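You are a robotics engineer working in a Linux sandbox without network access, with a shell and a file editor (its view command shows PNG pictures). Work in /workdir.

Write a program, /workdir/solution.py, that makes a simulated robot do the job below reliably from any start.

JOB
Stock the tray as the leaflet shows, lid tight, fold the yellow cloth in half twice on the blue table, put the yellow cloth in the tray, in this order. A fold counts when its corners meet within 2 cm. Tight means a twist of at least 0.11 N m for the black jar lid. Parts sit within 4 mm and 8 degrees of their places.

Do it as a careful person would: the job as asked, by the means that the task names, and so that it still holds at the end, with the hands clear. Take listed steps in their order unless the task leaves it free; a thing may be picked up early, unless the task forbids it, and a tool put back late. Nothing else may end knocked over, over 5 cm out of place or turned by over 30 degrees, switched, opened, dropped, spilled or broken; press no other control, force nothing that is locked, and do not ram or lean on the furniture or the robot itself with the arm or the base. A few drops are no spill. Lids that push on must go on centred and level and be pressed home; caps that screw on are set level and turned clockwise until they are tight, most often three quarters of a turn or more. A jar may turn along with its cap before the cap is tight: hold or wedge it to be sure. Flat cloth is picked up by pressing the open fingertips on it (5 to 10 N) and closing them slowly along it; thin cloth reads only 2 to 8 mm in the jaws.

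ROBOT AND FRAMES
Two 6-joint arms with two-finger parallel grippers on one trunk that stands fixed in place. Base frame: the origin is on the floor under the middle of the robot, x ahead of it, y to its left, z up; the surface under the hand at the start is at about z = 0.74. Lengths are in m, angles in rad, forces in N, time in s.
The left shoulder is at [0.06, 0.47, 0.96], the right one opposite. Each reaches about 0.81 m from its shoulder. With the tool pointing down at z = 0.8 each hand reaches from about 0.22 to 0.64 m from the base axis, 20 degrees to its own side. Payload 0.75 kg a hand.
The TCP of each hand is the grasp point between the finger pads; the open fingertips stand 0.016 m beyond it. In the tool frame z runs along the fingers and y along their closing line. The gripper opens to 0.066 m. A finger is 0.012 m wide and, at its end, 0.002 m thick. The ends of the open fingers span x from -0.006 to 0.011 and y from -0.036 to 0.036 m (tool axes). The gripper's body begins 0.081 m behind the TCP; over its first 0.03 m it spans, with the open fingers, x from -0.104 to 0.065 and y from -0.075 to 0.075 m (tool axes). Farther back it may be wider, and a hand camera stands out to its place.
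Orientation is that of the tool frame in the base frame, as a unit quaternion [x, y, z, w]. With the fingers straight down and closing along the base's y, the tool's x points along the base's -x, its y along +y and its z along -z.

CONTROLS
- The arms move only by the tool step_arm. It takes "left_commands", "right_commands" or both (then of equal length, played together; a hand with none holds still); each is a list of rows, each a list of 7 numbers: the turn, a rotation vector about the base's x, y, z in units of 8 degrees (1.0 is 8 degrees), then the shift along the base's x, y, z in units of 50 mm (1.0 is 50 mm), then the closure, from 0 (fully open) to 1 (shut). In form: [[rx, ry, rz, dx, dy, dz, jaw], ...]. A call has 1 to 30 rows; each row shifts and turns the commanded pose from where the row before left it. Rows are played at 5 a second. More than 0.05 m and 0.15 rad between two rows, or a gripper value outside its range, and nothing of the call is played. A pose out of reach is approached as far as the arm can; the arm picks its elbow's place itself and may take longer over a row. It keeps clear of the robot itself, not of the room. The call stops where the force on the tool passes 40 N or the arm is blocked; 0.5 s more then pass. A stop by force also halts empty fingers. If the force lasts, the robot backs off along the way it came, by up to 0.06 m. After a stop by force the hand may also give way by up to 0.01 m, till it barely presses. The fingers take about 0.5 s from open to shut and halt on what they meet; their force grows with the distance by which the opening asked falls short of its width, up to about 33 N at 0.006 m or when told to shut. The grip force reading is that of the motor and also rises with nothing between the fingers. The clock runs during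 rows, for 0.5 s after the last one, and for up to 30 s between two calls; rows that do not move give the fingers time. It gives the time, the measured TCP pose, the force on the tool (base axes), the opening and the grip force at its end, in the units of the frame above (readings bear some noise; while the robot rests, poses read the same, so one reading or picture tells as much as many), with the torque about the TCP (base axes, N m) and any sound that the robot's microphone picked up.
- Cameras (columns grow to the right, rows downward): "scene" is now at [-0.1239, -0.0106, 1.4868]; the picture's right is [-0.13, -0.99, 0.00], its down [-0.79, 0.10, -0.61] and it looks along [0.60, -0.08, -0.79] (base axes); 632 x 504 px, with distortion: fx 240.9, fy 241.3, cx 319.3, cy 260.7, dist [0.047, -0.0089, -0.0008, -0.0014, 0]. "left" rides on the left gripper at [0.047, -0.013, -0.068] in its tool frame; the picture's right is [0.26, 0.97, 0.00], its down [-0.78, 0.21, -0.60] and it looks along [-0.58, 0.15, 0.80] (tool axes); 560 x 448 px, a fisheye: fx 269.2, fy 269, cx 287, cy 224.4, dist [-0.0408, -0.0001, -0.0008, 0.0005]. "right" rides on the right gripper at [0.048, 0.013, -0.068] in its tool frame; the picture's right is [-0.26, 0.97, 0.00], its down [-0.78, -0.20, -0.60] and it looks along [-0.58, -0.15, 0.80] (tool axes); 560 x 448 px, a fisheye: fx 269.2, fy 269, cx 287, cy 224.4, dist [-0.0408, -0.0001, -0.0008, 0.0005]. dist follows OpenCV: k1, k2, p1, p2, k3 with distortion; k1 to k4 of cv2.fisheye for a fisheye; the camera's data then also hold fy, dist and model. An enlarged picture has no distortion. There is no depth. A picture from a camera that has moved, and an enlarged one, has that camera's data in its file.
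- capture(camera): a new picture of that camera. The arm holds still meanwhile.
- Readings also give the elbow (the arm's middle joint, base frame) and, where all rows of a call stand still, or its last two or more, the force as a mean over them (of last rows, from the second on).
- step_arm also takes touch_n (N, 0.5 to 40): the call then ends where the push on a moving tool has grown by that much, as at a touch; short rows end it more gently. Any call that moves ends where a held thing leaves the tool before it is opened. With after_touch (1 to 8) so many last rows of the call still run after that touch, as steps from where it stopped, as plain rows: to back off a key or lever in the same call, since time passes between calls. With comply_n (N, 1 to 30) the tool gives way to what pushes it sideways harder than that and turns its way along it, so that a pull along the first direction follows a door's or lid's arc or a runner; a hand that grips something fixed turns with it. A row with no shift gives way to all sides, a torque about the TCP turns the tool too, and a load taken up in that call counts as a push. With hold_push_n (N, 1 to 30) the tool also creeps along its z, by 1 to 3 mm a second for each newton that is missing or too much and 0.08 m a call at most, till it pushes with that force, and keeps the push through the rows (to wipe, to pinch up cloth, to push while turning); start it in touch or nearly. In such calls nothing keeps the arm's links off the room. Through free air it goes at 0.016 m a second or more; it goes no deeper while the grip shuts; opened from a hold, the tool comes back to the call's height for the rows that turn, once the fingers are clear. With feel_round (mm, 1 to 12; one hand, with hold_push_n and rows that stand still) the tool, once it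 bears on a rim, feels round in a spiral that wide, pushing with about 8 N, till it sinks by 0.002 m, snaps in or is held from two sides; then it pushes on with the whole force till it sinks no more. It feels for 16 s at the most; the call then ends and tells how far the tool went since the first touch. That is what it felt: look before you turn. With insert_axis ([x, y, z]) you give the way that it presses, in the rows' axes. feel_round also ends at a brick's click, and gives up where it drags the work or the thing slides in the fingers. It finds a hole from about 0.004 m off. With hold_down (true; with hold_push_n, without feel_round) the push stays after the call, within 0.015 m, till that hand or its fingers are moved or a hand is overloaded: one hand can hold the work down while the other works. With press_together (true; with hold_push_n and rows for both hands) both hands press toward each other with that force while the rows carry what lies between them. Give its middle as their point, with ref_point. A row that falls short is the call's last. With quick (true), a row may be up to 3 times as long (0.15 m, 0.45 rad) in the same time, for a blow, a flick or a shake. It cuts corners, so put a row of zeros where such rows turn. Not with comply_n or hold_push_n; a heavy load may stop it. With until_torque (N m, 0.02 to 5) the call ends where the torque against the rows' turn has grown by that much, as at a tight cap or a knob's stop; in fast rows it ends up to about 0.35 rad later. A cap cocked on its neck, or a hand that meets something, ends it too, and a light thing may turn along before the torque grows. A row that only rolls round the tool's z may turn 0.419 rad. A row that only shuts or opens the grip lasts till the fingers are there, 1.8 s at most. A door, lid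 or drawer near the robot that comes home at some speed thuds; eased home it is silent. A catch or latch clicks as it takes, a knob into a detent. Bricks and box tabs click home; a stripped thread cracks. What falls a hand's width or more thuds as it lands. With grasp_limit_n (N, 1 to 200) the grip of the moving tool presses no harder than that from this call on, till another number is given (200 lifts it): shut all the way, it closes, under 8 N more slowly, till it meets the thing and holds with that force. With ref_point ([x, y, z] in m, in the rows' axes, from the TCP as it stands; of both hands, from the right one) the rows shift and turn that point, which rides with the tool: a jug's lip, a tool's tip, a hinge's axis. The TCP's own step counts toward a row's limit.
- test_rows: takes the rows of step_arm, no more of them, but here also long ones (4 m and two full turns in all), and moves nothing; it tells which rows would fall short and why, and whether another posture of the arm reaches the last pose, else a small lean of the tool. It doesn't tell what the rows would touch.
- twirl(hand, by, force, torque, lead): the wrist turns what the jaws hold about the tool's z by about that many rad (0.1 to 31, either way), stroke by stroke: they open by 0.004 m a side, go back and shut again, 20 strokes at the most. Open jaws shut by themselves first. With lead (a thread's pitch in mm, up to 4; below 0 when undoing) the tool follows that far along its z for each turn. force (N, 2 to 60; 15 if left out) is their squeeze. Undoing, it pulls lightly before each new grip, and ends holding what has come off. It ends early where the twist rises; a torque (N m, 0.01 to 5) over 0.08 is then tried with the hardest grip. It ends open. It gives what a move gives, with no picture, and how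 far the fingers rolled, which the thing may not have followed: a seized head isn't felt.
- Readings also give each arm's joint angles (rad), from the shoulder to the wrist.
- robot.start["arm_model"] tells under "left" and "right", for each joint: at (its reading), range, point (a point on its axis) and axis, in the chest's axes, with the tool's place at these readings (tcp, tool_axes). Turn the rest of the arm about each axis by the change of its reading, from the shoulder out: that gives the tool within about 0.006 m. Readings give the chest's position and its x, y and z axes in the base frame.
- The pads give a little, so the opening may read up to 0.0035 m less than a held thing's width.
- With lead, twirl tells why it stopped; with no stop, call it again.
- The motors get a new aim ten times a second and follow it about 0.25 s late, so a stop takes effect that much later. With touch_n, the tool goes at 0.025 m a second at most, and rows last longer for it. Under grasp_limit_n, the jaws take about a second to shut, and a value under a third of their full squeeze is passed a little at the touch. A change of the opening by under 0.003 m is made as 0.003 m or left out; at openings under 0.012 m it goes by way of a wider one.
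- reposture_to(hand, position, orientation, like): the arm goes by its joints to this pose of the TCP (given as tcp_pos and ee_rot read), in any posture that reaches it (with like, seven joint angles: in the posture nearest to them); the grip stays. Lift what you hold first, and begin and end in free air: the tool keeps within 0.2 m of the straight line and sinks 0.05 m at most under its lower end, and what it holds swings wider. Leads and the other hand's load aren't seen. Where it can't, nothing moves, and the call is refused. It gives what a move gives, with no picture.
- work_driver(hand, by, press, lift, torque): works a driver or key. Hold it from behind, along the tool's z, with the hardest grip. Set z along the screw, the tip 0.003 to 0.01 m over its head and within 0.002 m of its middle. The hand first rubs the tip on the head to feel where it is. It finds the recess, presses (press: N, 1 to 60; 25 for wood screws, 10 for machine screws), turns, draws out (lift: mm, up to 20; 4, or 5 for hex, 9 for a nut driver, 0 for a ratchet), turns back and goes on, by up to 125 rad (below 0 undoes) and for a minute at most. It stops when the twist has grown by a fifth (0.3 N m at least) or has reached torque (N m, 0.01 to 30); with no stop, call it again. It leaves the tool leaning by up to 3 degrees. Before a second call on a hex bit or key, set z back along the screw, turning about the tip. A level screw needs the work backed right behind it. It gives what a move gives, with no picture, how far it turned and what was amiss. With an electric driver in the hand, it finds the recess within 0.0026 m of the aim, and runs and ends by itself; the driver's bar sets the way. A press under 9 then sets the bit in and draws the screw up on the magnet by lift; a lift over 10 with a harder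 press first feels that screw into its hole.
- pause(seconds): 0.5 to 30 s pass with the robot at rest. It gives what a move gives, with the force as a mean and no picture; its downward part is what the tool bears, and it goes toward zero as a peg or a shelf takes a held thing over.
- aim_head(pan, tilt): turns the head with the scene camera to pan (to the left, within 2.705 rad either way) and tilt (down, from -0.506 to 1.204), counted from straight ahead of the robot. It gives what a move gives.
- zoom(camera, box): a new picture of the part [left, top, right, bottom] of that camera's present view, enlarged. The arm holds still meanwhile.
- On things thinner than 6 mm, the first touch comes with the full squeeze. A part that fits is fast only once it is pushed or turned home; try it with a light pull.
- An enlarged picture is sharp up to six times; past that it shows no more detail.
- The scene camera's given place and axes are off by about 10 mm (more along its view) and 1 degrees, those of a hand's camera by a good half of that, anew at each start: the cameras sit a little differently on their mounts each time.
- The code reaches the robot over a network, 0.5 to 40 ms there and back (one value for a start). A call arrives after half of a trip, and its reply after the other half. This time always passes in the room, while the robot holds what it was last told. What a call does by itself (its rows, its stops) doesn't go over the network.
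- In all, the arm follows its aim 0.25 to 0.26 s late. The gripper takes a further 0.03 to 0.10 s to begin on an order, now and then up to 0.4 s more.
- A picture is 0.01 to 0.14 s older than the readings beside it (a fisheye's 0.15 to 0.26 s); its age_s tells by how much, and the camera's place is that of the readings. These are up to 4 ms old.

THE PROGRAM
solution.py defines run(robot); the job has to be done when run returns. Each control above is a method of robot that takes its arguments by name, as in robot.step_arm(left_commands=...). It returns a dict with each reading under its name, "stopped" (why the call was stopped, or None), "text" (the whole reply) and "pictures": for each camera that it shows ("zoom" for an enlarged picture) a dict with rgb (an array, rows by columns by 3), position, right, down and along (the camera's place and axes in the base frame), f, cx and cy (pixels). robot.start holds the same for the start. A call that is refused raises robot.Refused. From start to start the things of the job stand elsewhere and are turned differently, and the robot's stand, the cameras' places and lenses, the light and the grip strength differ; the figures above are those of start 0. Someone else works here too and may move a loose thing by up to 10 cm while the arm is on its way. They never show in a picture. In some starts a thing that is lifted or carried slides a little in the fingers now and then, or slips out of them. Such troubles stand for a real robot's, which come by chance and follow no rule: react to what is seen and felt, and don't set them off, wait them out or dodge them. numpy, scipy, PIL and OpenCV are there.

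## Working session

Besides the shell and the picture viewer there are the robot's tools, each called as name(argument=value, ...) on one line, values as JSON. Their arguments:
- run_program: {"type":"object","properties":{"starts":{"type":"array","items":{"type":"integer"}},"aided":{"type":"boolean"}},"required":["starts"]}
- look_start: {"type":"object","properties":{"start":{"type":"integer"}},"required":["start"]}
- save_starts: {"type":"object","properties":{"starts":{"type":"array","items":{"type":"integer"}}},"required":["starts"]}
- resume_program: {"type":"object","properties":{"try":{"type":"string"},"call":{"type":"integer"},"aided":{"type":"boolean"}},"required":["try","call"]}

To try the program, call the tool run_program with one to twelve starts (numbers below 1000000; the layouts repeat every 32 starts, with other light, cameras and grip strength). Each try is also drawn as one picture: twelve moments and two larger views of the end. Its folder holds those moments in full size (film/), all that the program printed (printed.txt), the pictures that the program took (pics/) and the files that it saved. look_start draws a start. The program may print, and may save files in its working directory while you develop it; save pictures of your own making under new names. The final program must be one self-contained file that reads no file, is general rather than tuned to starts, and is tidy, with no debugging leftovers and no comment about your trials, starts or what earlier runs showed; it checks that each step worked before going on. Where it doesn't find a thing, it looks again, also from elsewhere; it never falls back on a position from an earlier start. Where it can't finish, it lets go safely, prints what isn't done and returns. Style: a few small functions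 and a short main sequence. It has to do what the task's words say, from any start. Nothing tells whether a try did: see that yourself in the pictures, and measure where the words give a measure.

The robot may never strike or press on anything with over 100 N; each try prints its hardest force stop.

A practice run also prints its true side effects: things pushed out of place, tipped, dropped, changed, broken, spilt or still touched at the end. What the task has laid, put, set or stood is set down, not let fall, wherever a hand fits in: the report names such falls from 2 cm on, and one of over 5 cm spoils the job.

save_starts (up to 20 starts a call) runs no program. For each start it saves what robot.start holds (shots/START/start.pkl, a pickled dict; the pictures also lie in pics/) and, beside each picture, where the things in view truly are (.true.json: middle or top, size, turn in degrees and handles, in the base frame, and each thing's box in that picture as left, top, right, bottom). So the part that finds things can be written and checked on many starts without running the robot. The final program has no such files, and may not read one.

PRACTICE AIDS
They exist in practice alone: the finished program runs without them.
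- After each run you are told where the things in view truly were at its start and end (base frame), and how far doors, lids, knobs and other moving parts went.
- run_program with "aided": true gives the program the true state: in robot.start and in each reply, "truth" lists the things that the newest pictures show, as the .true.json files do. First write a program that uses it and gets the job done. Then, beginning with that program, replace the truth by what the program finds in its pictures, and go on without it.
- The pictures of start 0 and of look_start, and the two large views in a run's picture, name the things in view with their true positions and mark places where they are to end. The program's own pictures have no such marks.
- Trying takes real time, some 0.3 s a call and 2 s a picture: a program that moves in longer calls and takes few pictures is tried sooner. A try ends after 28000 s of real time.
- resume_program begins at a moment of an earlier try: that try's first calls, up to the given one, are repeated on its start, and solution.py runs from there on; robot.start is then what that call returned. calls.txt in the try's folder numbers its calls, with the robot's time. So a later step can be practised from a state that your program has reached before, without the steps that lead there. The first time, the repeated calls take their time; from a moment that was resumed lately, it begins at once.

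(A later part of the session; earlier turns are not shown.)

```bash
cd /workdir; cat src/40_tray.py src/50_parts.py
```

```text
# ---------------------------------------------------------------- the tray

class Tray:
    """The tray's shape: origin under its middle, the rack of holes towards +x."""

    HALF, HEIGHT, RACK = np.array([0.154, 0.12]), 0.03, 0.086
    WELL, FLOOR = np.array([-0.034, 0.0]), 0.006  # middle and height of the open compartment's floor
    HOLES = {"jar": (0.080, 0.023), "spray": (0.010, 0.016), "roll-on": (-0.043, 0.0108), "stick": (-0.092, 0.0089)}

    def __init__(self, pose):
        self.pose = pose

    def hole(self, name):
        return apply(self.pose, (0.12, self.HOLES[name][0], self.HEIGHT))

    def edges(self, eye, reach):
        """Points, tangents, wood-side normals and pixel bias of the outline and, for a close fit, the rims."""
        parts, (x, y), rack = [], self.HALF, self.RACK

        def line(start, end, z, bias=0.0):
            points = np.linspace((*start, z), (*end, z), int(length(np.subtract(end, start)) / 0.006))[1:-1]
            inward = np.cross(UP, unit(points[-1] - points[0]))
            return points, np.tile(inward, (len(points), 1)), np.full(len(points), bias)

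        corners = [(rack, -y), (x, -y), (x, y), (rack, y), (-x, y), (-x, -y), (rack, -y)]
        for i, ends in enumerate(zip(corners, corners[1:])):
            points, inward, bias = line(*ends, self.HEIGHT)
            ahead = (eye - points[0]) @ inward[0]
            if ahead < -0.01:
                parts.append((points * [1, 1, 0], 0 * inward + UP, bias))
            if i < 3 and (ahead > 0 or reach < 9):
                parts.append((points, inward, bias))
            elif ahead > 0.01:  # a wall with a rounded top
                outward = unit(np.cross(np.cross(inward[0], UP), eye - points[0]))
                parts.append((points + 0.003 * (inward - UP + outward * np.sign(outward[2])), inward, bias))
        if reach < 9:
            parts.append(line((rack - 3e-4, y), (rack - 3e-4, -y), self.HEIGHT, 1.2))
            for centre, radius in self.HOLES.values():
                out = np.array([towards(a) for a in np.linspace(0, 360, int(radius * 1500), endpoint=False)])
                parts.append(((0.12, centre, self.HEIGHT) + radius * out, out, np.full(len(out), -0.3)))
        points, inward, bias, along = (np.concatenate(a) for a in zip(*[
            (p, n, b, np.gradient(p, axis=0)) for p, n, b in parts]))
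        return points, unit(along), inward, bias

    @staticmethod
    def contrast(colours, edges, reach):
        red, blue = colours[..., 0], colours[..., 2]
        wood = red - 0.7 * blue if reach < 9 else 100 * (red - blue) / (red + blue + 20)
        return wood[:, 2:] - wood[:, :-2]

    def surface(self, step=0.007):
        points = plane_grid(-self.HALF, self.HALF + 1e-6, step, self.HEIGHT).reshape(-1, 3)
        points[np.abs(points[:, :2] - self.WELL).max(1) < 0.112, 2] = self.FLOOR
        return apply(self.pose, points)

    def covers(self, points, margin=0.0):
        return np.all(np.abs(apply(inv(self.pose), points)[..., :2]) < self.HALF + margin, axis=-1)


def rough_tray(view):
    """Where the picture best shows a wooden rectangle with four dark holes on blue."""
    grid = plane_grid((0.1, -0.7), (0.9, 0.7), 0.003, TABLE + Tray.HEIGHT)
    rgb = sample(view.rgb, view.project(grid))
    wood = np.clip((rgb[..., 0] - rgb[..., 2]) / (rgb.sum(-1) + 10) * 6, -1, 1).astype(np.float32)
    dark = np.log(blur(rgb[..., 0], 6) + 5) - np.log(blur(rgb[..., 0], 1) + 5)
    patch = plane_grid((-0.21, -0.21), (0.2101, 0.2101), 0.003, 0)
    best = (-np.inf, None)
    for yaw in np.radians(np.arange(-45, 46, 3)):
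        local = apply(frame(turn=-yaw * UP), patch)[..., :2]
        outside = (np.abs(local) - Tray.HALF).max(-1)
        outline = (outside < 0) * (outside > -0.03) / 1.0 - (outside > 0) * (outside < 0.03) / 1.0
        holes = sum(length(local - (0.12, y)) < radius for y, radius in Tray.HOLES.values()) / 1.0
        score = sum(cv2.matchTemplate(image, np.float32(mask / np.abs(mask).sum()), cv2.TM_CCORR)
                    for image, mask in ((wood, outline), (dark, holes)))
        i, j = np.unravel_index(score.argmax(), score.shape)
        if score[i, j] > best[0]:
            best = (score[i, j], frame((*grid[i + 70, j + 70, :2], TABLE), yaw * UP))
    return best[1]


# ---------------------------------------------------------------- the parts

class Part:
    """A turned part: its outline from the foot to the top as (height, radius, colour from there on), in mm."""

    def __init__(self, name, grip, *outline):
        self.name, self.grip, self.pose = name, grip / 1000, None
        self.outline = np.array([point[:2] for point in outline]) / 1000
        self.colours = np.array([point[2] for point in outline[:-1]])
        self.normals = unit(np.diff(self.outline, axis=0))[:, ::-1] * [-1, 1]
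        self.height, self.radius = self.outline.max(0)

    def girth(self, z):
        return np.interp(z, *self.outline[:self.outline[:, 0].argmax() + 1].T, left=0, right=0)

    def rings(self, step):
        """Height, radius, outward normal (up, out) and stretch number of rings all over the surface."""
        rings = []
        for i, (start, end) in enumerate(zip(self.outline, self.outline[1:])):
            count = int(length(end - start) / step) + 1
            rings += [(*(start + (end - start) * (k + 0.5) / count), *self.normals[i], i) for k in range(count)]
        return np.array(rings).T

    def hides(self, points, eye):
        """Which of these points the part itself hides from the eye."""
        ray = points[:, None] + unit(eye - points)[:, None] * np.arange(0.002, 0.06, 0.002)[:, None]
        return ((length(ray[..., :2]) < self.girth(ray[..., 2]) - 5e-4) & (ray[..., 2] < self.outline[-1, 0])).any(1)

    def edges(self, eye, reach):
        """Points, tangents, inward normals and pixel bias of the outline and the borders between colours."""
        z, r, up, out, _ = self.rings(0.002)
        cosine = (out * r + up * (z - eye[2])) / (out * length(eye[:2]) + 1e-9)
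        z, r, up, out, cosine = (a[np.abs(cosine) < 1] for a in (z, r, up, out, cosine))
        parts = []
        for side in (1, -1):
            angle = np.arctan2(eye[1], eye[0]) + side * np.arccos(cosine)
            parts.append((around(z, r, angle), around(out, -up, angle), -around(up, out, angle)))
        for i, (z, r) in enumerate(self.outline[1:-1]):
            angle = np.linspace(0, 2 * np.pi, int(r * 3000), endpoint=False)
            points, faces = around(z, r, angle), [around(*normal, angle) for normal in self.normals[i:i + 2]]
            seen = [((eye - points) * face).sum(1) > 0 for face in faces]
            convex = np.linalg.det(self.normals[i:i + 2]) < 0
            use = (seen[0] != seen[1]) & convex | seen[0] & seen[1] & (self.colours[i] != self.colours[i + 1])
            parts.append((points[use], around(0, 1, angle + np.pi / 2)[use], -(faces[0] + faces[1])[use]))
        points, along, inward = (np.concatenate(a) for a in zip(*parts))
        shown = ~self.hides(points, eye)
        return points[shown], along[shown], inward[shown], np.zeros(shown.sum())

    @staticmethod
    def contrast(colours, edges, reach):
        root = 16 * np.sqrt(np.maximum(colours, 0))
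        change = root[:, 2:] - root[:, :-2]
        return length(change - 0.5 * change.mean(-1, keepdims=True))

    def surface(self, step=0.005):
        """Points all over the part, their normals and their colours."""
        z, r, up, out, stretch = self.rings(step)[..., None]
        angle = np.linspace(0, 2 * np.pi, 14, endpoint=False)
        return (around(z, r, angle).reshape(-1, 3), around(up, out, angle).reshape(-1, 3),
                self.colours[stretch.astype(int)].repeat(len(angle)))

    def probes(self, eye):
        """For each colour, points that show it to the eye; for None, points just beside the part."""
        points, normals, colours = self.surface()
        sight = unit(eye - points)
        shown = ((sight * normals).sum(1) > 0.2) & ~self.hides(points, eye)
        probes = {colour: points[shown & (colours == colour)] for colour in set(colours[shown])}
        rim, along, inward = self.edges(eye, 0)[:3]
        sight = unit(eye - rim)
        across = unit(np.cross(along, sight))
        beside = rim - 0.004 * across * np.sign((across * inward).sum(1))[:, None]
        return {**probes, None: beside[~self.hides(beside - 0.03 * sight, eye)]}

    def stance(self, heading=None):
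        """Its pose on a level surface through the origin: upright, or lying with its top towards `heading`."""
        if heading is None:
            return np.eye(4)
        foot, top = self.outline[2:4, 1].max(), self.radius
        slope = np.arctan((top - foot) / self.height)
        return (frame(UP * (foot + top) / 2, np.radians(heading) * UP) @ frame(turn=(0, np.pi / 2 - slope, 0))
                @ frame(-UP * self.height / 2))

    def match(self, view, stance, places):
        """How well the picture shows the part in this stance at each of the places, from 0 to 1."""
        scores = {}
        for colour, points in self.probes(apply(inv(stance), view.eye - places.mean(0))).items():
            points = apply(stance, points[::len(points) // 24 + 1])
            pixels = view.project(places[:, None] + points)
            if colour is not None:
                scores[colour] = (sample(view.likeness(colour), pixels) * view.contains(pixels)).mean(1)
            else:
                beside = 1 - np.max([sample(view.likeness(c), pixels) for c in set(self.colours)], 0).mean(1)
        return np.mean(np.sqrt(list(scores.values())), 0) ** 2 * beside

    def search(self, view, places):
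        """Where on these places the picture shows the part, upright or lying; None if it does not."""
        coloured, found = np.max([blur(view.likeness(colour), 2) for colour in set(self.colours)], 0), []
        for stance in map(self.stance, [None, *range(0, 360 if self.height > self.radius else 0, 12)]):
            near = places[sample(coloured, view.project(places + apply(stance, UP * self.height / 2))) > 0.2]
            if len(near):
                scores = self.match(view, stance, near)
                found.append((scores.max() * (1 + stance[2, 2]), shifted(stance, near[scores.argmax()])))
        found = [pose for score, pose in sorted(found, key=lambda f: -f[0])[:5] if score > 0.2]
        fits = [self.refine([view], pose) for pose in found]
        pose, share = max(fits, key=lambda f: f[1] + 0.05 * f[0][2, 2], default=(None, 0))
        trace("search", self.name, [(round(f[0][2, 2]), round(f[1], 2)) for f in fits], None if pose is None else pose[:3, 3])  #DEV
        return pose if share > 0.6 else None

    def refine(self, views, pose, spread=None, axes=np.eye(4), reach=0.005):
        """The pose fitted to the pictures' edges, and the share of them that match.

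        It may shift and turn by about `spread` in the given axes; by default it stays on its surface.
        """
        spread = spread or [0.01, 0.01, 0.0007, 1e-3, 1e-3, 1e-3 if pose[2, 2] > 0.5 else 0.2]
        pivot = frame(apply(pose, UP * self.grip), turn_of(axes))

        def place(x):
            return [pivot @ frame(x[:3], x[3:]) @ inv(pivot) @ pose] * len(views)

        pixels = min(view.picture["f"] / length(view.eye - pivot[:3, 3]) for view in views) * reach
        x, shares = fit_shape(views, self, place, spread, reaches=np.maximum(pixels / np.array([1, 1, 2, 4, 8]), 2.5))
        return place(x)[0], shares.mean()


def around(z, r, angle):
    return np.stack(np.broadcast_arrays(r * np.cos(angle), r * np.sin(angle), z), -1)


def make_parts():
    """The parts in the leaflet's order, each with the height at which it is gripped."""
    return [
        Part("jar", 33, (0, 0, "white"), (0, 22.2, "white"), (19.4, 22.3, "green"), (36.2, 22.3, "white"),
             (39, 22.2, "white"), (41.5, 19.1, "white"), (51, 19.1, "white"), (51, 16.5, "white"), (49.3, 16.5, "balm"),
             (49.3, 0)),
        Part("lid", 8, (0, 0, "black"), (0, 22.9, "black"), (14, 22.9, "black"), (14, 0)),
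        Part("spray", 50, (0, 0, "brown"), (0, 13, "brown"), (1.4, 14.7, "brown"), (16.3, 14.9, "label"),
             (25.4, 14.9, "brown"), (35, 14.7, "brown"), (41, 11.5, "brown"), (44, 7, "brown"), (44.5, 10.2, "lime"),
             (56.5, 10.1, "lime"), (57, 8.3, "lime"), (76.8, 7.6, "lime"), (78, 6.5, "lime"), (78, 0)),
        Part("roll-on", 42, (0, 0, "brown"), (0, 9.4, "brown"), (1, 9.9, "brown"), (21.9, 10.1, "orange"),
             (46.1, 10.1, "brown"), (50.2, 10, "orange"), (68.5, 10, "orange"), (69.8, 9.1, "orange"), (69.8, 0)),
        Part("stick", 54, (0, 0, "wood"), (0, 6.2, "wood"), (3.3, 7.8, "wood"), (60, 7.9, "wood"), (66, 7.1, "wood"),
             (73, 10.7, "wood"), (82, 10.8, "wood"), (86.5, 7.5, "wood"), (88, 0))]
```

```bash
cd /workdir; cat dev/lids.py; python3 dev/lids.py 040 2>&1 | cut -c1-200 | head -150
```

```text
import sys,glob,re,numpy as np
for d in sorted(glob.glob(f'/workdir/runs/{sys.argv[1]}_*')):
    if len(sys.argv)>2 and d.split('start')[1] not in sys.argv[2:]: continue
    print(d.split('/')[-1],end=' '); p=None
    for l in open(d+'/log.txt'):
        if '] variant' in l: print(l.split('variant')[1].strip())
        if '] missed' in l: print('   missed')
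        m=re.search(r'\] stroke (.*)',l)
        if m: st=m.group(1)
        m=re.search(r'\] S (\w+) (.*?) ?twist (\S+) (\S+) F (\[.*?\]) moved (\[.*?\]) w (\S+) jar (\S+) lid (\S+) (\S+) tray (\[.*?\]) (\S+)',l)
        if m:
            f=lambda s:np.array([float(x) for x in s.strip('[]').replace(',',' ').split()])
            c=dict(T=float(m[3]),A=float(m[4]),F=f(m[5]),mv=f(m[6]),j=float(m[8]),l=float(m[9]),z=float(m[10]),t=f(m[11]))
            if m[1]=='pressed': p=c
            else: print(f"   {st[:10]:10s} T {p['A']:5.2f}>{c['A']:5.2f} z{c['T']:5.2f} F{p['F'].round().astype(int)}>{c['F'].round().astype(int)} mv{p['mv'].round().astype(int)}>{c['mv'].round().astype(int)} jar {(p['j']-c['j']+60)%360-60:4.0f} lid {(p['l']-c['l']+60)%360-60:4.0f} z{c['z']*1000-700:.0f} tray{((c['t']-p['t'])*1000).round().astype(int)} {m[2]}")
040_start100 {'limit': 950, 'palm': 0}
   19 0 16.65 T  0.04> 0.07 z 0.07 F[ 9  5 13]>[ 1  1 23] mv[-2 -1  0]>[ 1  0 -5] jar    2 lid  180 z102 tray[0 0] 
   19 0 16.5  T  0.03> 0.08 z 0.07 F[10  6 16]>[ 5  2 22] mv[ 0  0 -1]>[-1  5 -5] jar    0 lid  179 z101 tray[0 0] 
   19 0 16.55 T -0.03> 0.24 z 0.23 F[10  6 13]>[-10  -6  20] mv[-1 -1  0]>[ 0  4 -5] jar    6 lid  179 z99 tray[0 0] 
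   19 0 16.25 T  0.02> 0.24 z 0.24 F[10  6 13]>[-12  -6  21] mv[-2 -1  0]>[ 0  5 -4] jar  174 lid  176 z99 tray[0 0] 
   19 0 16.4  T -0.00> 0.17 z 0.17 F[10  5 17]>[ 1  2 20] mv[ 0  0 -1]>[ 0  4 -3] jar  173 lid  176 z99 tray[1 0] 
   19 0 16.45 T -0.04> 0.23 z 0.23 F[10  5 12]>[-5 -2 22] mv[-1 -1  0]>[ 2  7 -4] jar  174 lid  174 z99 tray[0 0] 
040_start101 {'limit': 950, 'palm': 0}
   10 16 16.6 T -0.00> 0.12 z 0.12 F[15 11  8]>[-9 -5 21] mv[-1 -2  0]>[ 2 -4 -2] jar    4 lid   89 z103 tray[-1  0] 
   12 24 16.5 T -0.08> 0.20 z 0.16 F[12  7 14]>[-11  -7  23] mv[-1  0  0]>[ 1 -1 -3] jar    4 lid  106 z102 tray[ 0 -1] 
   missed
   10 16 16.3 T -0.08> 0.09 z 0.07 F[10  7 16]>[-7 -3 21] mv[0 0 0]>[-2  0 -2] jar    1 lid   88 z102 tray[0 0] 
   10 16 16.3 T -0.02> 0.08 z 0.10 F[12  8 12]>[-9 -5 21] mv[-2 -1  0]>[-1 -1 -1] jar    1 lid   88 z101 tray[-1  0] 
   10 16 16.4 T -0.01> 0.03 z 0.07 F[13  7 10]>[-7 -2 20] mv[-1 -1 -1]>[ 0 -2 -2] jar    0 lid   88 z100 tray[-1 -1] 
   3 24 16.3  T -0.05>-0.11 z 0.07 F[14  7  9]>[11  8  8] mv[-2 -1  0]>[-4 -4  1] jar    1 lid   19 z101 tray[-1 -1] 
   4 32 16.85 T -0.18>-0.20 z 0.15 F[12  4 13]>[ 5  5 15] mv[0 0 0]>[-1 -2 -1] jar    2 lid   29 z100 tray[0 0] 
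   5 32 16.45 T -0.05> 0.00 z 0.26 F[ 7  4 12]>[ 7  6 13] mv[ 0 -1 -1]>[-1 -2  0] jar   11 lid   38 z101 tray[-1  0] 
   5 32 16.35 T -0.12>-0.12 z 0.19 F[12  5 15]>[ 6  4 14] mv[0 0 0]>[ 0 -1  0] jar   39 lid   39 z99 tray[0 0] 
   6 24 16.8  T -0.11> 0.01 z 0.21 F[13  5 15]>[ 8  8 16] mv[0 0 0]>[ 1  0 -1] jar   44 lid   48 z99 tray[0 0] 
   6 24 16.5  T -0.12> 0.05 z 0.24 F[12  5 15]>[ 8  7 18] mv[0 0 0]>[ 0 -2 -1] jar   48 lid   48 z99 tray[0 0] 
   7 24 16.8  T -0.14> 0.03 z 0.17 F[11  6 15]>[ 6  6 18] mv[ 0 -1  0]>[ 1  0 -1] jar   54 lid   57 z99 tray[0 0] 
   8 24 16.3  T -0.11> 0.20 z 0.21 F[12  6 15]>[ 7  6 18] mv[0 0 0]>[ 4 -2 -1] jar   67 lid   68 z99 tray[0 0] 
   11 8 16.55 T -0.04> 0.25 z 0.21 F[11  7 14]>[-12  -5  22] mv[-1  0  0]>[ 2  2 -2] jar   97 lid   97 z99 tray[0 0] 
040_start102 {'limit': 950, 'palm': 16}
   19 0 16    T -0.01> 0.06 z 0.06 F[11  5 13]>[ 2  2 22] mv[-1  0  0]>[-2  2 -3] jar    1 lid  178 z102 tray[0 0] 
   19 0 16    T -0.00> 0.05 z 0.06 F[ 8  4 19]>[ 8  4 20] mv[0 0 0]>[-1 -1 -2] jar    1 lid  180 z101 tray[0 0] 
   19 0 16    T -0.04> 0.19 z 0.19 F[ 9  4 17]>[-5 -3 19] mv[0 0 0]>[ 0 -2 -1] jar    2 lid  170 z99 tray[0 0] 
   19 0 16    T  0.01> 0.07 z 0.07 F[ 9  4 16]>[6 4 9] mv[0 0 0]>[-3  7 -2] jar  107 lid  124 z99 tray[2 3] 
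   19 0 16    T  0.01> 0.13 z 0.13 F[11  5 14]>[-13  -5  20] mv[-1 -1  0]>[-4  3 -1] jar   12 lid   12 z99 tray[14 18] 
   missed
040_start103 {'limit': 950, 'palm': 16}
   19 0 16    T  0.03> 0.04 z 0.04 F[ 9  5 16]>[10  5 13] mv[0 0 0]>[ 0 -1 -1] jar    1 lid  179 z102 tray[0 0] 
   19 0 16    T -0.02> 0.04 z 0.05 F[ 8  5 17]>[12  5 13] mv[0 0 0]>[ 1 -3 -1] jar    2 lid  179 z101 tray[0 0] 
   19 0 16    T -0.00> 0.15 z 0.15 F[11  5 14]>[10  5 13] mv[0 0 1]>[ 1 -3 -1] jar    4 lid  169 z100 tray[0 0] 
   19 0 16    T  0.02> 0.12 z 0.12 F[12  7 12]>[ 0  3 11] mv[-1  0  1]>[-8  0  0] jar   12 lid   18 z99 tray[11 13] 
   missed
   13 8 16    T -0.03> 0.14 z 0.16 F[10  5 17]>[-9 -5 19] mv[0 0 0]>[ 13 -22   1] jar   25 lid   29 z100 tray[0 0] 
040_start104 {'limit': 950, 'palm': 24}
040_start105 {'limit': 950, 'palm': 0}
   19 0 14.0  T  0.01> 0.13 z 0.12 F[ 8  6 15]>[10  5 17] mv[ 1  0 -1]>[-1  3 -4] jar    1 lid  176 z103 tray[0 0] 
   19 0 14.3  T  0.02> 0.08 z 0.08 F[ 9  6 16]>[ 1  1 18] mv[ 0  0 -1]>[ 0  4 -4] jar    2 lid  180 z101 tray[0 0] 
   19 0 14.15 T  0.06> 0.17 z 0.16 F[13  7 11]>[-5 -2 16] mv[ 0 -1 -1]>[ 0  7 -5] jar    5 lid  178 z99 tray[0 0] 
   19 0 14.1  T  0.00> 0.19 z 0.19 F[ 9  6 15]>[ 0  0 16] mv[ 0  0 -1]>[ 0  1 -2] jar  176 lid  178 z99 tray[0 0] 
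   19 0 13.9  T  0.05> 0.17 z 0.17 F[ 8  5 16]>[-3 -1 15] mv[ 1  0 -1]>[ 0  4 -3] jar  177 lid  178 z99 tray[0 0] 
   19 0 13.85 T  0.01> 0.25 z 0.24 F[12  7 10]>[10  7 18] mv[ 0 -1 -1]>[ 2  5 -4] jar  176 lid  177 z99 tray[0 0] 
040_start106 {'limit': 950, 'palm': 0}
   19 0 16.5  T -0.01> 0.12 z 0.12 F[ 9  4 18]>[ 3  2 19] mv[ 0  0 -1]>[ 1  1 -4] jar    2 lid  178 z103 tray[0 0] 
   19 0 16.45 T  0.02> 0.06 z 0.06 F[ 7  3 16]>[-4 -1 17] mv[ 0  0 -1]>[ 0  1 -3] jar    2 lid  179 z101 tray[0 0] 
   19 0 16.65 T -0.01> 0.19 z 0.18 F[ 6  4 17]>[ 4  1 19] mv[0 0 0]>[ 2  1 -3] jar    8 lid  179 z99 tray[0 0] 
   19 0 16.65 T  0.01> 0.17 z 0.17 F[ 8  4 16]>[-10  -4  19] mv[ 0  0 -1]>[ 2  4 -3] jar  169 lid  178 z99 tray[0 0] 
   19 0 16.55 T  0.00> 0.33 z 0.32 F[11  6 12]>[-6 -2 22] mv[-1 -1 -1]>[ 3  4 -4] jar  169 lid  177 z99 tray[0 0] 
   19 0 16.45 T  0.03> 0.29 z 0.28 F[ 8  5 17]>[ 2  1 21] mv[ 0  0 -1]>[ 0  5 -3] jar  179 lid  179 z99 tray[0 0] 
040_start115 {'limit': 950, 'palm': 0}
   14 8 12.75 T -0.09> 0.14 z 0.11 F[ 5  3 14]>[-8 -4 18] mv[0 0 0]>[ 1 -1 -2] jar    6 lid  128 z103 tray[0 0] 
   14 8 12.9  T -0.00> 0.07 z 0.06 F[-7 -3 11]>[-9 -3 17] mv[ 1  0 -1]>[ 0  0 -4] jar    3 lid  130 z102 tray[0 0] 
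   14 8 12.8  T -0.02> 0.03 z 0.05 F[12  6 14]>[-5 -3 16] mv[ 0  0 -1]>[ 0 -1 -4] jar    0 lid  129 z101 tray[0 0] 
   15 8 12.9  T -0.06> 0.06 z 0.08 F[13  8 11]>[-5 -3 16] mv[ 1  0 -2]>[ 0 -1 -5] jar    4 lid  138 z99 tray[0 0] 
   15 8 13.1  T -0.04> 0.15 z 0.16 F[12  7 13]>[-7 -4 17] mv[ 1  0 -2]>[ 1  2 -4] jar  126 lid  138 z99 tray[0 0] 
   16 8 13.1  T -0.04> 0.24 z 0.22 F[11  7 13]>[-4  0 17] mv[ 0  1 -1]>[ 0  1 -5] jar  138 lid  140 z100 tray[0 0] 
   17 8 12.8  T -0.03> 0.19 z 0.21 F[12  7 12]>[-5 -4 16] mv[ 0  0 -1]>[ 0  1 -4] jar  159 lid  159 z99 tray[0 0] 
040_start118 {'limit': 950, 'palm': 16}
   12 24 16   T  0.02> 0.12 z 0.13 F[14  8 10]>[-12  -3  22] mv[-1 -1  0]>[  4 -14   0] jar    3 lid   62 z104 tray[0 0] 
   12 24 16   T -0.11> 0.06 z 0.10 F[12  5 15]>[-13  -4  21] mv[2 1 0]>[  6 -15   0] jar    1 lid   76 z103 tray[0 0] 
   12 24 16   T -0.06> 0.08 z 0.10 F[15  7 10]>[-14  -4  23] mv[-2 -2  0]>[  1 -16   0] jar    4 lid   55 z102 tray[1 1] 
   12 24 16   T -0.01> 0.16 z 0.12 F[13  4 14]>[-11  -5  23] mv[ 0  0 -1]>[  7 -13   0] jar    4 lid  102 z102 tray[0 0] 
   12 24 16   T -0.02> 0.02 z 0.14 F[16  8  8]>[-18  -4  23] mv[-2 -2  0]>[ -1 -10  -2] jar    3 lid   71 z101 tray[2 1] 
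   missed
   10 24 16   T -0.06> 0.06 z 0.04 F[11  4 14]>[-12  -4  24] mv[ 0  0 -1]>[  4 -11  -1] jar    0 lid   84 z101 tray[0 0] 
   10 24 16   T -0.05> 0.10 z 0.16 F[12  4 16]>[-9 -4 22] mv[0 0 0]>[  5 -11   1] jar    1 lid   76 z100 tray[ 0 -1] 
   10 24 16   T -0.03> 0.06 z 0.17 F[12  5 14]>[-7 -3 22] mv[ 0  0 -1]>[  8 -13   1] jar   40 lid   51 z100 tray[0 0] 
   10 24 16   T -0.06> 0.12 z 0.20 F[ 8  3 16]>[-9 -3 22] mv[0 0 0]>[  8 -15   1] jar   34 lid   35 z100 tray[0 0] 
040_start119 {'limit': 950, 'palm': 24}
   11 32 24   T -0.01> 0.24 z 0.10 F[11  5 14]>[-10  -4  33] mv[ 0  0 -1]>[10 -9  0] jar    5 lid   68 z104 tray[0 0] 
   11 32 24   T -0.02> 0.22 z 0.10 F[10  5 16]>[-14  -7  34] mv[ 0  0 -1]>[  7 -12  -1] jar    0 lid   92 z103 tray[0 0] 
   11 32 24   T -0.02> 0.20 z 0.13 F[15  7  9]>[-15  -7  33] mv[-2 -1  0]>[  4 -13  -1] jar    4 lid   57 z103 tray[0 0] 
   11 32 24   T -0.08> 0.27 z 0.16 F[ 8  4 18]>[-14  -7  34] mv[0 0 0]>[10 -9  0] jar    2 lid   85 z102 tray[ 0 -1] 
   11 32 24   T -0.01> 0.20 z 0.08 F[11  5 14]>[-13  -7  33] mv[ 0  0 -1]>[ 6 -9  0] jar    3 lid   72 z101 tray[0 0] 
   11 32 24   T -0.06> 0.21 z 0.10 F[10  6 14]>[-12  -6  33] mv[ 0  0 -2]>[  6 -13  -2] jar    3 lid   81 z101 tray[0 0] 
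   11 32 24   T -0.02> 0.18 z 0.16 F[14  6  7]>[-15  -6  30] mv[-2 -2 -1]>[  2 -13  -1] jar    2 lid   53 z100 tray[1 1] 
   11 32 24   T -0.03> 0.15 z 0.27 F[10  5 14]>[-7 -4 32] mv[0 0 0]>[ 12 -12   1] jar    5 lid   56 z100 tray[0 0] 
   11 32 24   T  0.00> 0.23 z 0.26 F[10  4 15]>[-9 -6 31] mv[ 0  0 -2]>[ 11 -15  -1] jar   40 lid   40 z100 tray[0 0] 
   11 32 24   T -0.05> 0.16 z 0.24 F[12  6 15]>[-10  -6  31] mv[-1  0  0]>[ 11 -16   1] jar   31 lid   31 z100 tray[0 0] 
040_start96 {'limit': 950, 'palm': 24}
   19 0 24    T  0.01> 0.01 z 0.03 F[10  6 16]>[-6 -2 31] mv[-1  0  0]>[-2  0 -2] jar    2 lid  180 z102 tray[0 0] 
   19 0 24    T  0.01> 0.01 z 0.02 F[ 5  4 23]>[ 6  4 19] mv[0 0 0]>[-1  1 -1] jar    4 lid  179 z101 tray[0 0] 
   19 0 24    T  0.01> 0.09 z 0.09 F[ 7  4 23]>[ 3  2 18] mv[0 0 0]>[-4 -3 -1] jar    2 lid  173 z99 tray[1 1] 
   19 0 24    T  0.00> 0.03 z 0.04 F[ 5  2 22]>[6 2 4] mv[0 0 0]>[  3 -12  -1] jar    4 lid    7 z99 tray[ 9 11] stopped in row 15 (right hand)
   missed
   17 8 24    T -0.03>-0.01 z-0.01 F[ 5  3 21]>[5 3 2] mv[0 0 0]>[ 13 -18   0] jar    3 lid    4 z100 tray[ 9 11] stopped in row 13 (right hand)
040_start97 {'limit': 950, 'palm': 16}
   19 0 16    T  0.06> 0.09 z 0.08 F[ 8  5 16]>[ 9  4 12] mv[0 0 0]>[ 0 -4 -1] jar    1 lid  179 z103 tray[0 0] 
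   19 0 16    T  0.06> 0.16 z 0.16 F[ 9  5 17]>[ 7  3 19] mv[0 0 0]>[ 0 -4 -1] jar    1 lid  179 z101 tray[-1  0] 
   19 0 16    T  0.04> 0.20 z 0.20 F[ 5  4 19]>[ 8  3 21] mv[0 0 0]>[ 4 -6 -1] jar    2 lid  169 z99 tray[0 0] 
   19 0 16    T  0.07> 0.11 z 0.11 F[10  5 16]>[ 0  1 16] mv[-1  0  0]>[-5  4 -1] jar   11 lid   18 z99 tray[10 13] 
   missed
   19 0 16    T  0.02> 0.09 z 0.08 F[10  7 13]>[-2  0 11] mv[-1  0  0]>[-4  0 -1] jar    5 lid    5 z99 tray[13 16] 
```

```bash
cd /workdir; ls runs/040_start100 | grep -v "^p0" | head -30; grep "truth" runs/040_start100/log.txt | tail -6 | cut -c1-400; cat runs/040_start100/printed.txt | tail -30 | cut -c1-400
```

```text
0218_lid.state
calls.txt
film
film.png
log.pkl
log.txt
pics
printed.txt
solution.py
[346 t=396] truth {'name': 'white tester jar', 'centre': [0.572, -0.201, 0.776], 'yaw': -83.0, 'tilt': 0}
[346 t=396] truth {'name': 'black jar lid', 'centre': [0.572, -0.201, 0.799], 'yaw': 111.0, 'tilt': 0}
[346 t=396] truth {'name': 'tester spray', 'centre': [0.302, 0.171, 0.779], 'yaw': -117.0, 'tilt': 0}
[346 t=396] truth {'name': 'orange roll-on', 'centre': [0.328, 0.053, 0.775], 'yaw': 97.0, 'tilt': 0}
[346 t=396] truth {'name': 'massage stick', 'centre': [0.358, -0.083, 0.749], 'yaw': -127.0, 'tilt': 88}
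[346 t=396] truth {'name': 'wooden tray', 'centre': [0.451, -0.281, 0.755], 'yaw': -90.0, 'tilt': 0}
```

```bash
cd /workdir; cat dev/snapn.py dev/lays.py dev/bite.py; ls runs | tail -30 | tr '\n' ' '; python3 dev/snapn.py 039 5 0.5 "held fold1 turned gathered fold2 end" 67 72 2>&1 | tail -2
```

```text
import sys,glob,cv2,numpy as np,re
# snapn.py run cols scale names(comma) starts...
run,cols,scale,names=sys.argv[1],int(sys.argv[2]),float(sys.argv[3]),sys.argv[4].split(','); imgs=[]
for s in sys.argv[5:]:
    s,_,rng=s.partition(':'); lo,hi=map(int,rng.split('-')) if rng else (0,1e9)
    d=f'/workdir/runs/{run}_start{s}'
    for l in open(d+'/log.txt'):
        m=re.match(r'\[(\d+) t=(\d+)\] snap (\w+)',l)
        if m and m.group(3) in names and lo<=int(m.group(1))<=hi:
            i=cv2.imread(f'{d}/{int(m.group(1)):04d}_snap.png'); i=cv2.resize(i,None,fx=scale,fy=scale,interpolation=cv2.INTER_AREA); cv2.putText(i,s,(4,i.shape[0]-6),0,0.7,(0,255,255),2); imgs.append(i)
h=max(i.shape[0] for i in imgs); w=max(i.shape[1] for i in imgs); out=np.zeros((h*-(-len(imgs)//cols),w*cols,3),np.uint8)
for k,i in enumerate(imgs): out[k//cols*h:k//cols*h+i.shape[0],k%cols*w:k%cols*w+i.shape[1]]=i
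cv2.imwrite('/tmp/m.png',out); print(out.shape,len(imgs))
import sys,glob,re,numpy as np
from numpy import array
np.set_printoptions(precision=0,suppress=True,linewidth=200)
import json,os
TOPS='/workdir/dev/tops.json'; tops=json.load(open(TOPS)) if os.path.exists(TOPS) else {}
only=os.environ.get('ONLY','turned gathered fold2 patted stow1 stow2 end').split()
for run in sys.argv[1:]:
  for d in sorted(glob.glob(f'/workdir/runs/{run}_*'),key=lambda s:(s.split('/')[-1][:3],int(re.search(r'start(\d+)',s).group(1)))):
    lay=None; strip=False; var=""
    for l in open(d+'/log.txt'):
        if '] variant' in l: lay=None; strip=False; var=l.split('variant')[1].strip()
        if '] trouble' in l: print(d.split('/')[-1],l.strip()[:80]); strip=False
        if strip and ('] sweep' in l): sw=l.split('] ',1)[1].strip()[6:]
        if strip and ('] off' in l) and 'sweep' in only: print('       ',sw,l.split('] ',1)[1].strip())
        m=re.match(r'\[(\d+) t=(\d+)\] snap (\w+) \((\[\[.*?\]\]), ([\d.]+)\)',l)
        if m:
            name,c=m.group(3),np.array(eval(m.group(4)))*1000
            if name=='lay' and not strip: lay=c
            if name=='turned':
                strip=True; key=str(np.round(c[:,:2].mean(0)/3)); 
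                if lay is not None: top=[int(k) for k in np.argsort(-lay[:,2])[:2]]; tops[m.group(1)+d.split('start')[1]]=top
                else: top=next((tops[k] for k in (str(int(m.group(1))-j)+re.search(r'start(\d+)',d).group(1) for j in (1,2,3)) if k in tops),None) or [int(k) for k in np.argsort(-c[:,2])[:2]]
                bot=[k for k in range(4) if k not in top]
                nt,ft=sorted(top,key=lambda k:c[k,0]); nb,fb=sorted(bot,key=lambda k:c[k,0]); print(d.split('/')[-1],var); f0=c[ft]-c[fb]
            if name in only and strip:
                two=max(np.linalg.norm(c[i,:2]-c[j,:2]) for i in range(4) for j in range(4)); three=max(np.linalg.norm(c[i]-c[j]) for i in range(4) for j in range(4))
                print(f'  {m.group(1)} {name:9s} near',c[nt]-c[nb],' far',c[ft]-c[fb],' n-f',(c[nt]+c[nb]-c[ft]-c[fb])/2,*((round(two),round(three)) if two<99 else ()),*re.findall(r'\]\), (0\.\d+)\)',l))
        m=re.match(r'\[(\d+) t=(\d+)\] (laid) (\(.*?\)) \((\[\[.*?\]\]), ([\d.]+)\)(.*)',l)
        if m:
            c=np.array(eval(m.group(5)))*1000
            print(f'  {m.group(1)} laid      near',c[nt]-c[nb],' far',c[ft]-c[fb],'WEDGE',round((c[ft]-c[fb]-f0)[1]),'skew',round((c[nb]-(c[ft]+c[fb])/2)[1]),m.group(7)[-17:])
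json.dump(tops,open(TOPS,'w'))
import sys,glob,re,numpy as np
from numpy import array
np.set_printoptions(precision=0,suppress=True,linewidth=200)
rows=[]
for run in sys.argv[1:]:
  for d in sorted(glob.glob(f'/workdir/runs/{run}_*')):
    lay=held=None
    for l in open(d+'/log.txt'):
        m=re.match(r'\[(\d+) t=(\d+)\] snap (\w+) \((\[\[.*?\]\]), ([\d.]+)\) \[[^\]]*\] (.*)',l)
        if not m: continue
        name,c,h=m.group(3),np.array(eval(m.group(4)))*1000,eval(m.group(6))
        if name=='lay': lay=(c,h)
        if name=='held': held=(c,h)
        if name=='fold1' and lay and held and len(lay[1])==2 and len(held[1])==2:
            c0,h0=lay; top=np.argsort(-c0[:,2])[:2]; bot=[k for k in range(4) if k not in top]
            top=sorted(top,key=lambda k:-c0[k,1]); bot=sorted(bot,key=lambda k:-c0[k,1])
            v=c0[bot[0]]-c0[bot[1]]; v[2]=0; v/=np.linalg.norm(v); u=np.array([v[1],-v[0],0]); R=np.array([u,v,[0,0,1]])
            s=d.split('/')[-1]
            for i in (0,1):
                tip=h0[i][1]*1000; free=R@(tip-c0[bot[i]]); at=R@(held[1][i][1]*1000-c[bot[i]]); out=R@(c[top[i]]-c[bot[i]]); moved=R@(c[bot[i]]-c0[bot[i]])
                rows.append([i,*free,*at,*out,h0[i][2]*1000]); s+=f'  {"LR"[i]} w{h0[i][2]*1000:.1f} free{free} at{at} out{out}'
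            print(s); lay=None
r=np.array(rows); np.set_printoptions(precision=1)
for i in (0,1):
    q=r[r[:,0]==i]; print(len(q),'mean',np.median(q,0),'sd',q.std(0))
    spring=q[:,4]-q[:,7]; L=q[:,1]+0.6*q[:,3]; print(' spring',spring.mean().round(1),spring.std().round(1),'corr free',np.corrcoef(L,spring)[0,1].round(2),np.polyfit(L,spring,1)[0].round(2),'corr z',np.corrcoef(q[:,9],spring)[0,1].round(2))
033_start9 034_start0 035_start1 036_start4 037_start0 038_start1 039_start66 039_start67 039_start69 039_start72 039_start75 039_start76 039_start79 039_start82 039_start83 039_start85 039_start87 039_start91 040_start100 040_start101 040_start102 040_start103 040_start104 040_start105 040_start106 040_start115 040_start118 040_start119 040_start96 040_start97     h=max(i.shape[0] for i in imgs); w=max(i.shape[1] for i in imgs); out=np.zeros((h*-(-len(imgs)//cols),w*cols,3),np.uint8)
ValueError: max() iterable argument is empty
```

```bash
cd /workdir; ONLY="turned gathered fold2 stow1 end" python3 dev/lays.py 039 | cut -c1-170; python3 dev/bite.py 039 | cut -c1-200; python3 dev/snapn.py 039 4 0.62 held,fold1,turned,gathered,fold2,end 67 76
```

```text
039_start66 [544 t=652] trouble the cloth could not be carried
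039_start66 
  650 turned    near [-11.   7.   9.]  far [-3. -5. 11.]  n-f [-298.  -26.    7.]
  681 gathered  near [ 2. 17. 18.]  far [-4. -5. 12.]  n-f [-265.  -14.   13.] 0.0029 0.0038
  684 laid      near [ 5. 15. 18.]  far [ 2. -1. -6.] WEDGE 4 skew 32  [0.0029, 0.0038]
  693 fold2     near [-8. 15.  8.]  far [ 2. -1. -4.]  n-f [-25. -16.  12.] 32 36
  709 stow1     near [-11.  13.  15.]  far [ 1.  0. -4.]  n-f [-21. -14.   8.] 28 33 0.0077
  715 end       near [22. -3. -1.]  far [-1. -1. -3.]  n-f [-10.  18.  10.] 28 31
039_start67 
  610 turned    near [10.  2. 11.]  far [ 4. -7.  7.]  n-f [-308.  -16.    3.]
  640 gathered  near [ 4.  8. -1.]  far [ 4. -6.  7.]  n-f [-274.   -9.    6.] 0.0028 0.0028
  643 laid      near [ 8.  4. -1.]  far [ -2.   7. -14.] WEDGE 14 skew 38  [0.0028, 0.0025]
  652 fold2     near [7. 5. 2.]  far [  2.   7. -12.]  n-f [ 2. -6.  9.] 12 19
  668 stow1     near [9. 5. 2.]  far [  2.   7. -13.]  n-f [ 4. -7.  8.] 13 19 0.004
  674 end       near [ 3. -8.  1.]  far [  4.   6. -13.]  n-f [-6. -9.  5.] 17 21
039_start69 
  551 turned    near [9. 2. 6.]  far [ 11. -10.  -7.]  n-f [-310.   -1.    4.]
  582 gathered  near [-3.  3. 10.]  far [11. -9. -7.]  n-f [-275.    3.   -2.] 0.0024 0.0024
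  585 laid      near [4. 4. 6.]  far [ 0. 17.  6.] WEDGE 27 skew 32  [0.0024, 0.0024]
039_start69 [587 t=702] trouble the cloth did not lie flat
039_start76 [465 t=523] trouble the cloth could not be carried
039_start76 
  570 turned    near [ 8. 10.  2.]  far [ 6. -2. -5.]  n-f [-311.   -9.   -6.]
  603 gathered  near [ 6. 23. 13.]  far [ 6. -2. -3.]  n-f [-291.  -12.    1.] 0.0028 0.0077
  606 laid      near [13. 18. 19.]  far [-2. 11. -3.] WEDGE 13 skew -4  [0.0028, 0.0077]
  615 fold2     near [ 4. 12. 19.]  far [-1.  9. -1.]  n-f [-4.  0. 18.] 13 29
  632 stow1     near [13. 15.  9.]  far [-1.  9. -2.]  n-f [ 4.  4. 16.] 20 27 0.0077
  638 end       near [ 17. -15.   2.]  far [ 9.  1. -3.]  n-f [ 7. -8. 16.] 25 30
039_start82 
  485 turned    near [8. 0. 3.]  far [ 3. -9. 16.]  n-f [-308.    2.   -4.]
  517 gathered  near [6. 9. 9.]  far [ 3. -9. 16.]  n-f [-274.    0.   -4.] 0.0023 0.0039
  520 laid      near [4. 5. 3.]  far [ -4.  10. -16.] WEDGE 19 skew 36  [0.0023, 0.0036]
  529 fold2     near [0. 2. 3.]  far [  0.   9. -12.]  n-f [ -7. -12.  12.] 19 27
  545 stow1     near [1. 1. 3.]  far [  2.   8. -12.]  n-f [ -8. -12.  10.] 19 25 0.0049
  551 end       near [ 1. -1.  3.]  far [  5.   3. -10.]  n-f [-9.  5. 12.] 13 21
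039_start83 
  687 turned    near [ 4.  3. 10.]  far [-3.  1. 12.]  n-f [-308.  -10.   -7.]
  718 gathered  near [11. 11. 20.]  far [-3.  1. 13.]  n-f [-282.   -5.   -4.] 0.0081 0.0073
  721 laid      near [ 66. 107. 108.]  far [ 40. 113.   0.] WEDGE 112 skew -54  [0.0081, 0.0075]
039_start83 [723 t=951] trouble the cloth did not lie flat
039_start85 
  444 turned    near [ 1.  3. 14.]  far [ 1. -5.  4.]  n-f [-303.   -6.    2.]
  475 gathered  near [20.  4.  6.]  far [ 1. -5.  4.]  n-f [-270.   -2.    9.] 0.0026 0.0022
  478 laid      near [18.  8.  6.]  far [ 4.  8. -3.] WEDGE 13 skew 20  [0.0026, 0.0022]
  487 fold2     near [ 2. -3. 17.]  far [5. 9. 4.]  n-f [-8. -6. 14.] 16 25
  502 stow1     near [ 2. -2. 17.]  far [5. 9. 4.]  n-f [-8. -6. 14.] 16 25 0.0041
  508 end       near [ 1. -3. 14.]  far [ 6. -4.  1.]  n-f [-6.  0. 14.] 11 22
039_start87 [719 t=964] trouble the cloth could not be spread out
039_start91 
  477 turned    near [4. 2. 8.]  far [ 1.  6. 10.]  n-f [-308.  -15.    2.]
  510 gathered  near [-4.  6.  2.]  far [ 1.  5. 11.]  n-f [-284.  -14.    4.] 0.0035 0.0081
  513 laid      near [-2.  8.  3.]  far [  0.  12. -10.] WEDGE 6 skew -19  [0.0035, 0.0081]
  522 fold2     near [-14.   6.   1.]  far [ -1.  12. -10.]  n-f [ 0. -4. 12.] 15 22
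  538 stow1     near [-8.  7.  1.]  far [ -1.  12. -12.]  n-f [ 8. -2. 12.] 17 24 0.0037
  544 end       near [6. 3. 3.]  far [11.  5. -9.]  n-f [  0. -13.  11.] 19 23
039_start66  L w1.6 free[241. -25. 105.] at[ 23. -15.   7.] out[ 5. -5. 14.]  R w1.9 free[233. -17.  95.] at[2. 5. 2.] out[ -6. -11.  10.]
039_start67  L w1.9 free[241. -12. 109.] at[24. -9.  8.] out[9. 4. 6.]  R w1.5 free[250.   6. 113.] at[15. 12.  9.] out[-2.  9. 12.]
039_start69  L w2.1 free[234.  -7.  95.] at[18. -0.  4.] out[10. 13.  2.]  R w1.4 free[247.   4.  97.] at[ 4. 11.  4.] out[-4.  8.  8.]
039_start76  L w1.8 free[226.  -5.  93.] at[12. -7. -2.] out[ 3.  5. -5.]  R w1.8 free[243.  12. 108.] at[ 1. 11. 10.] out[-10.   7.   2.]
039_start82  L w1.8 free[240.  -3. 108.] at[17. -9.  7.] out[ 9.  2. 14.]  R w1.6 free[261.  17. 102.] at[ 9. 21.  9.] out[-1.  9.  3.]
039_start83  L w1.8 free[232.  12.  88.] at[ 11. -11.  -1.] out[-2. -3. 13.]  R w1.6 free[237.  21. 108.] at[15. 11.  8.] out[-3.  4. 11.]
039_start85  L w1.9 free[241. -17. 103.] at[27. -9.  3.] out[5. 1. 5.]  R w1.9 free[236.  -4. 102.] at[9. 5. 9.] out[-2.  0. 14.]
039_start91  L w2.2 free[228.  -8. 103.] at[  8. -11.  11.] out[-7. -0.  9.]  R w1.5 free[244.   6. 106.] at[-0.  7.  5.] out[-2.  3.  9.]
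8 mean [  0.  237.3  -7.3 103.   17.4  -9.3   5.5   4.9   1.3   7.5   1.9] sd [ 0.   5.9 10.1  7.1  6.4  3.8  4.2  5.6  5.4  6.2  0.2]
 spring 13.5 4.7 corr free 0.4 0.2 corr z 0.2
8 mean [  1.  243.4   6.  104.    6.3  11.1   8.5  -2.7   5.7   9.5   1.6] sd [ 0.   8.4 11.1  5.6  5.6  4.8  2.7  2.9  6.2  3.9  0.2]
 spring 10.7 4.8 corr free 0.14 0.07 corr z 0.21
(1248, 1568, 3) 14
```

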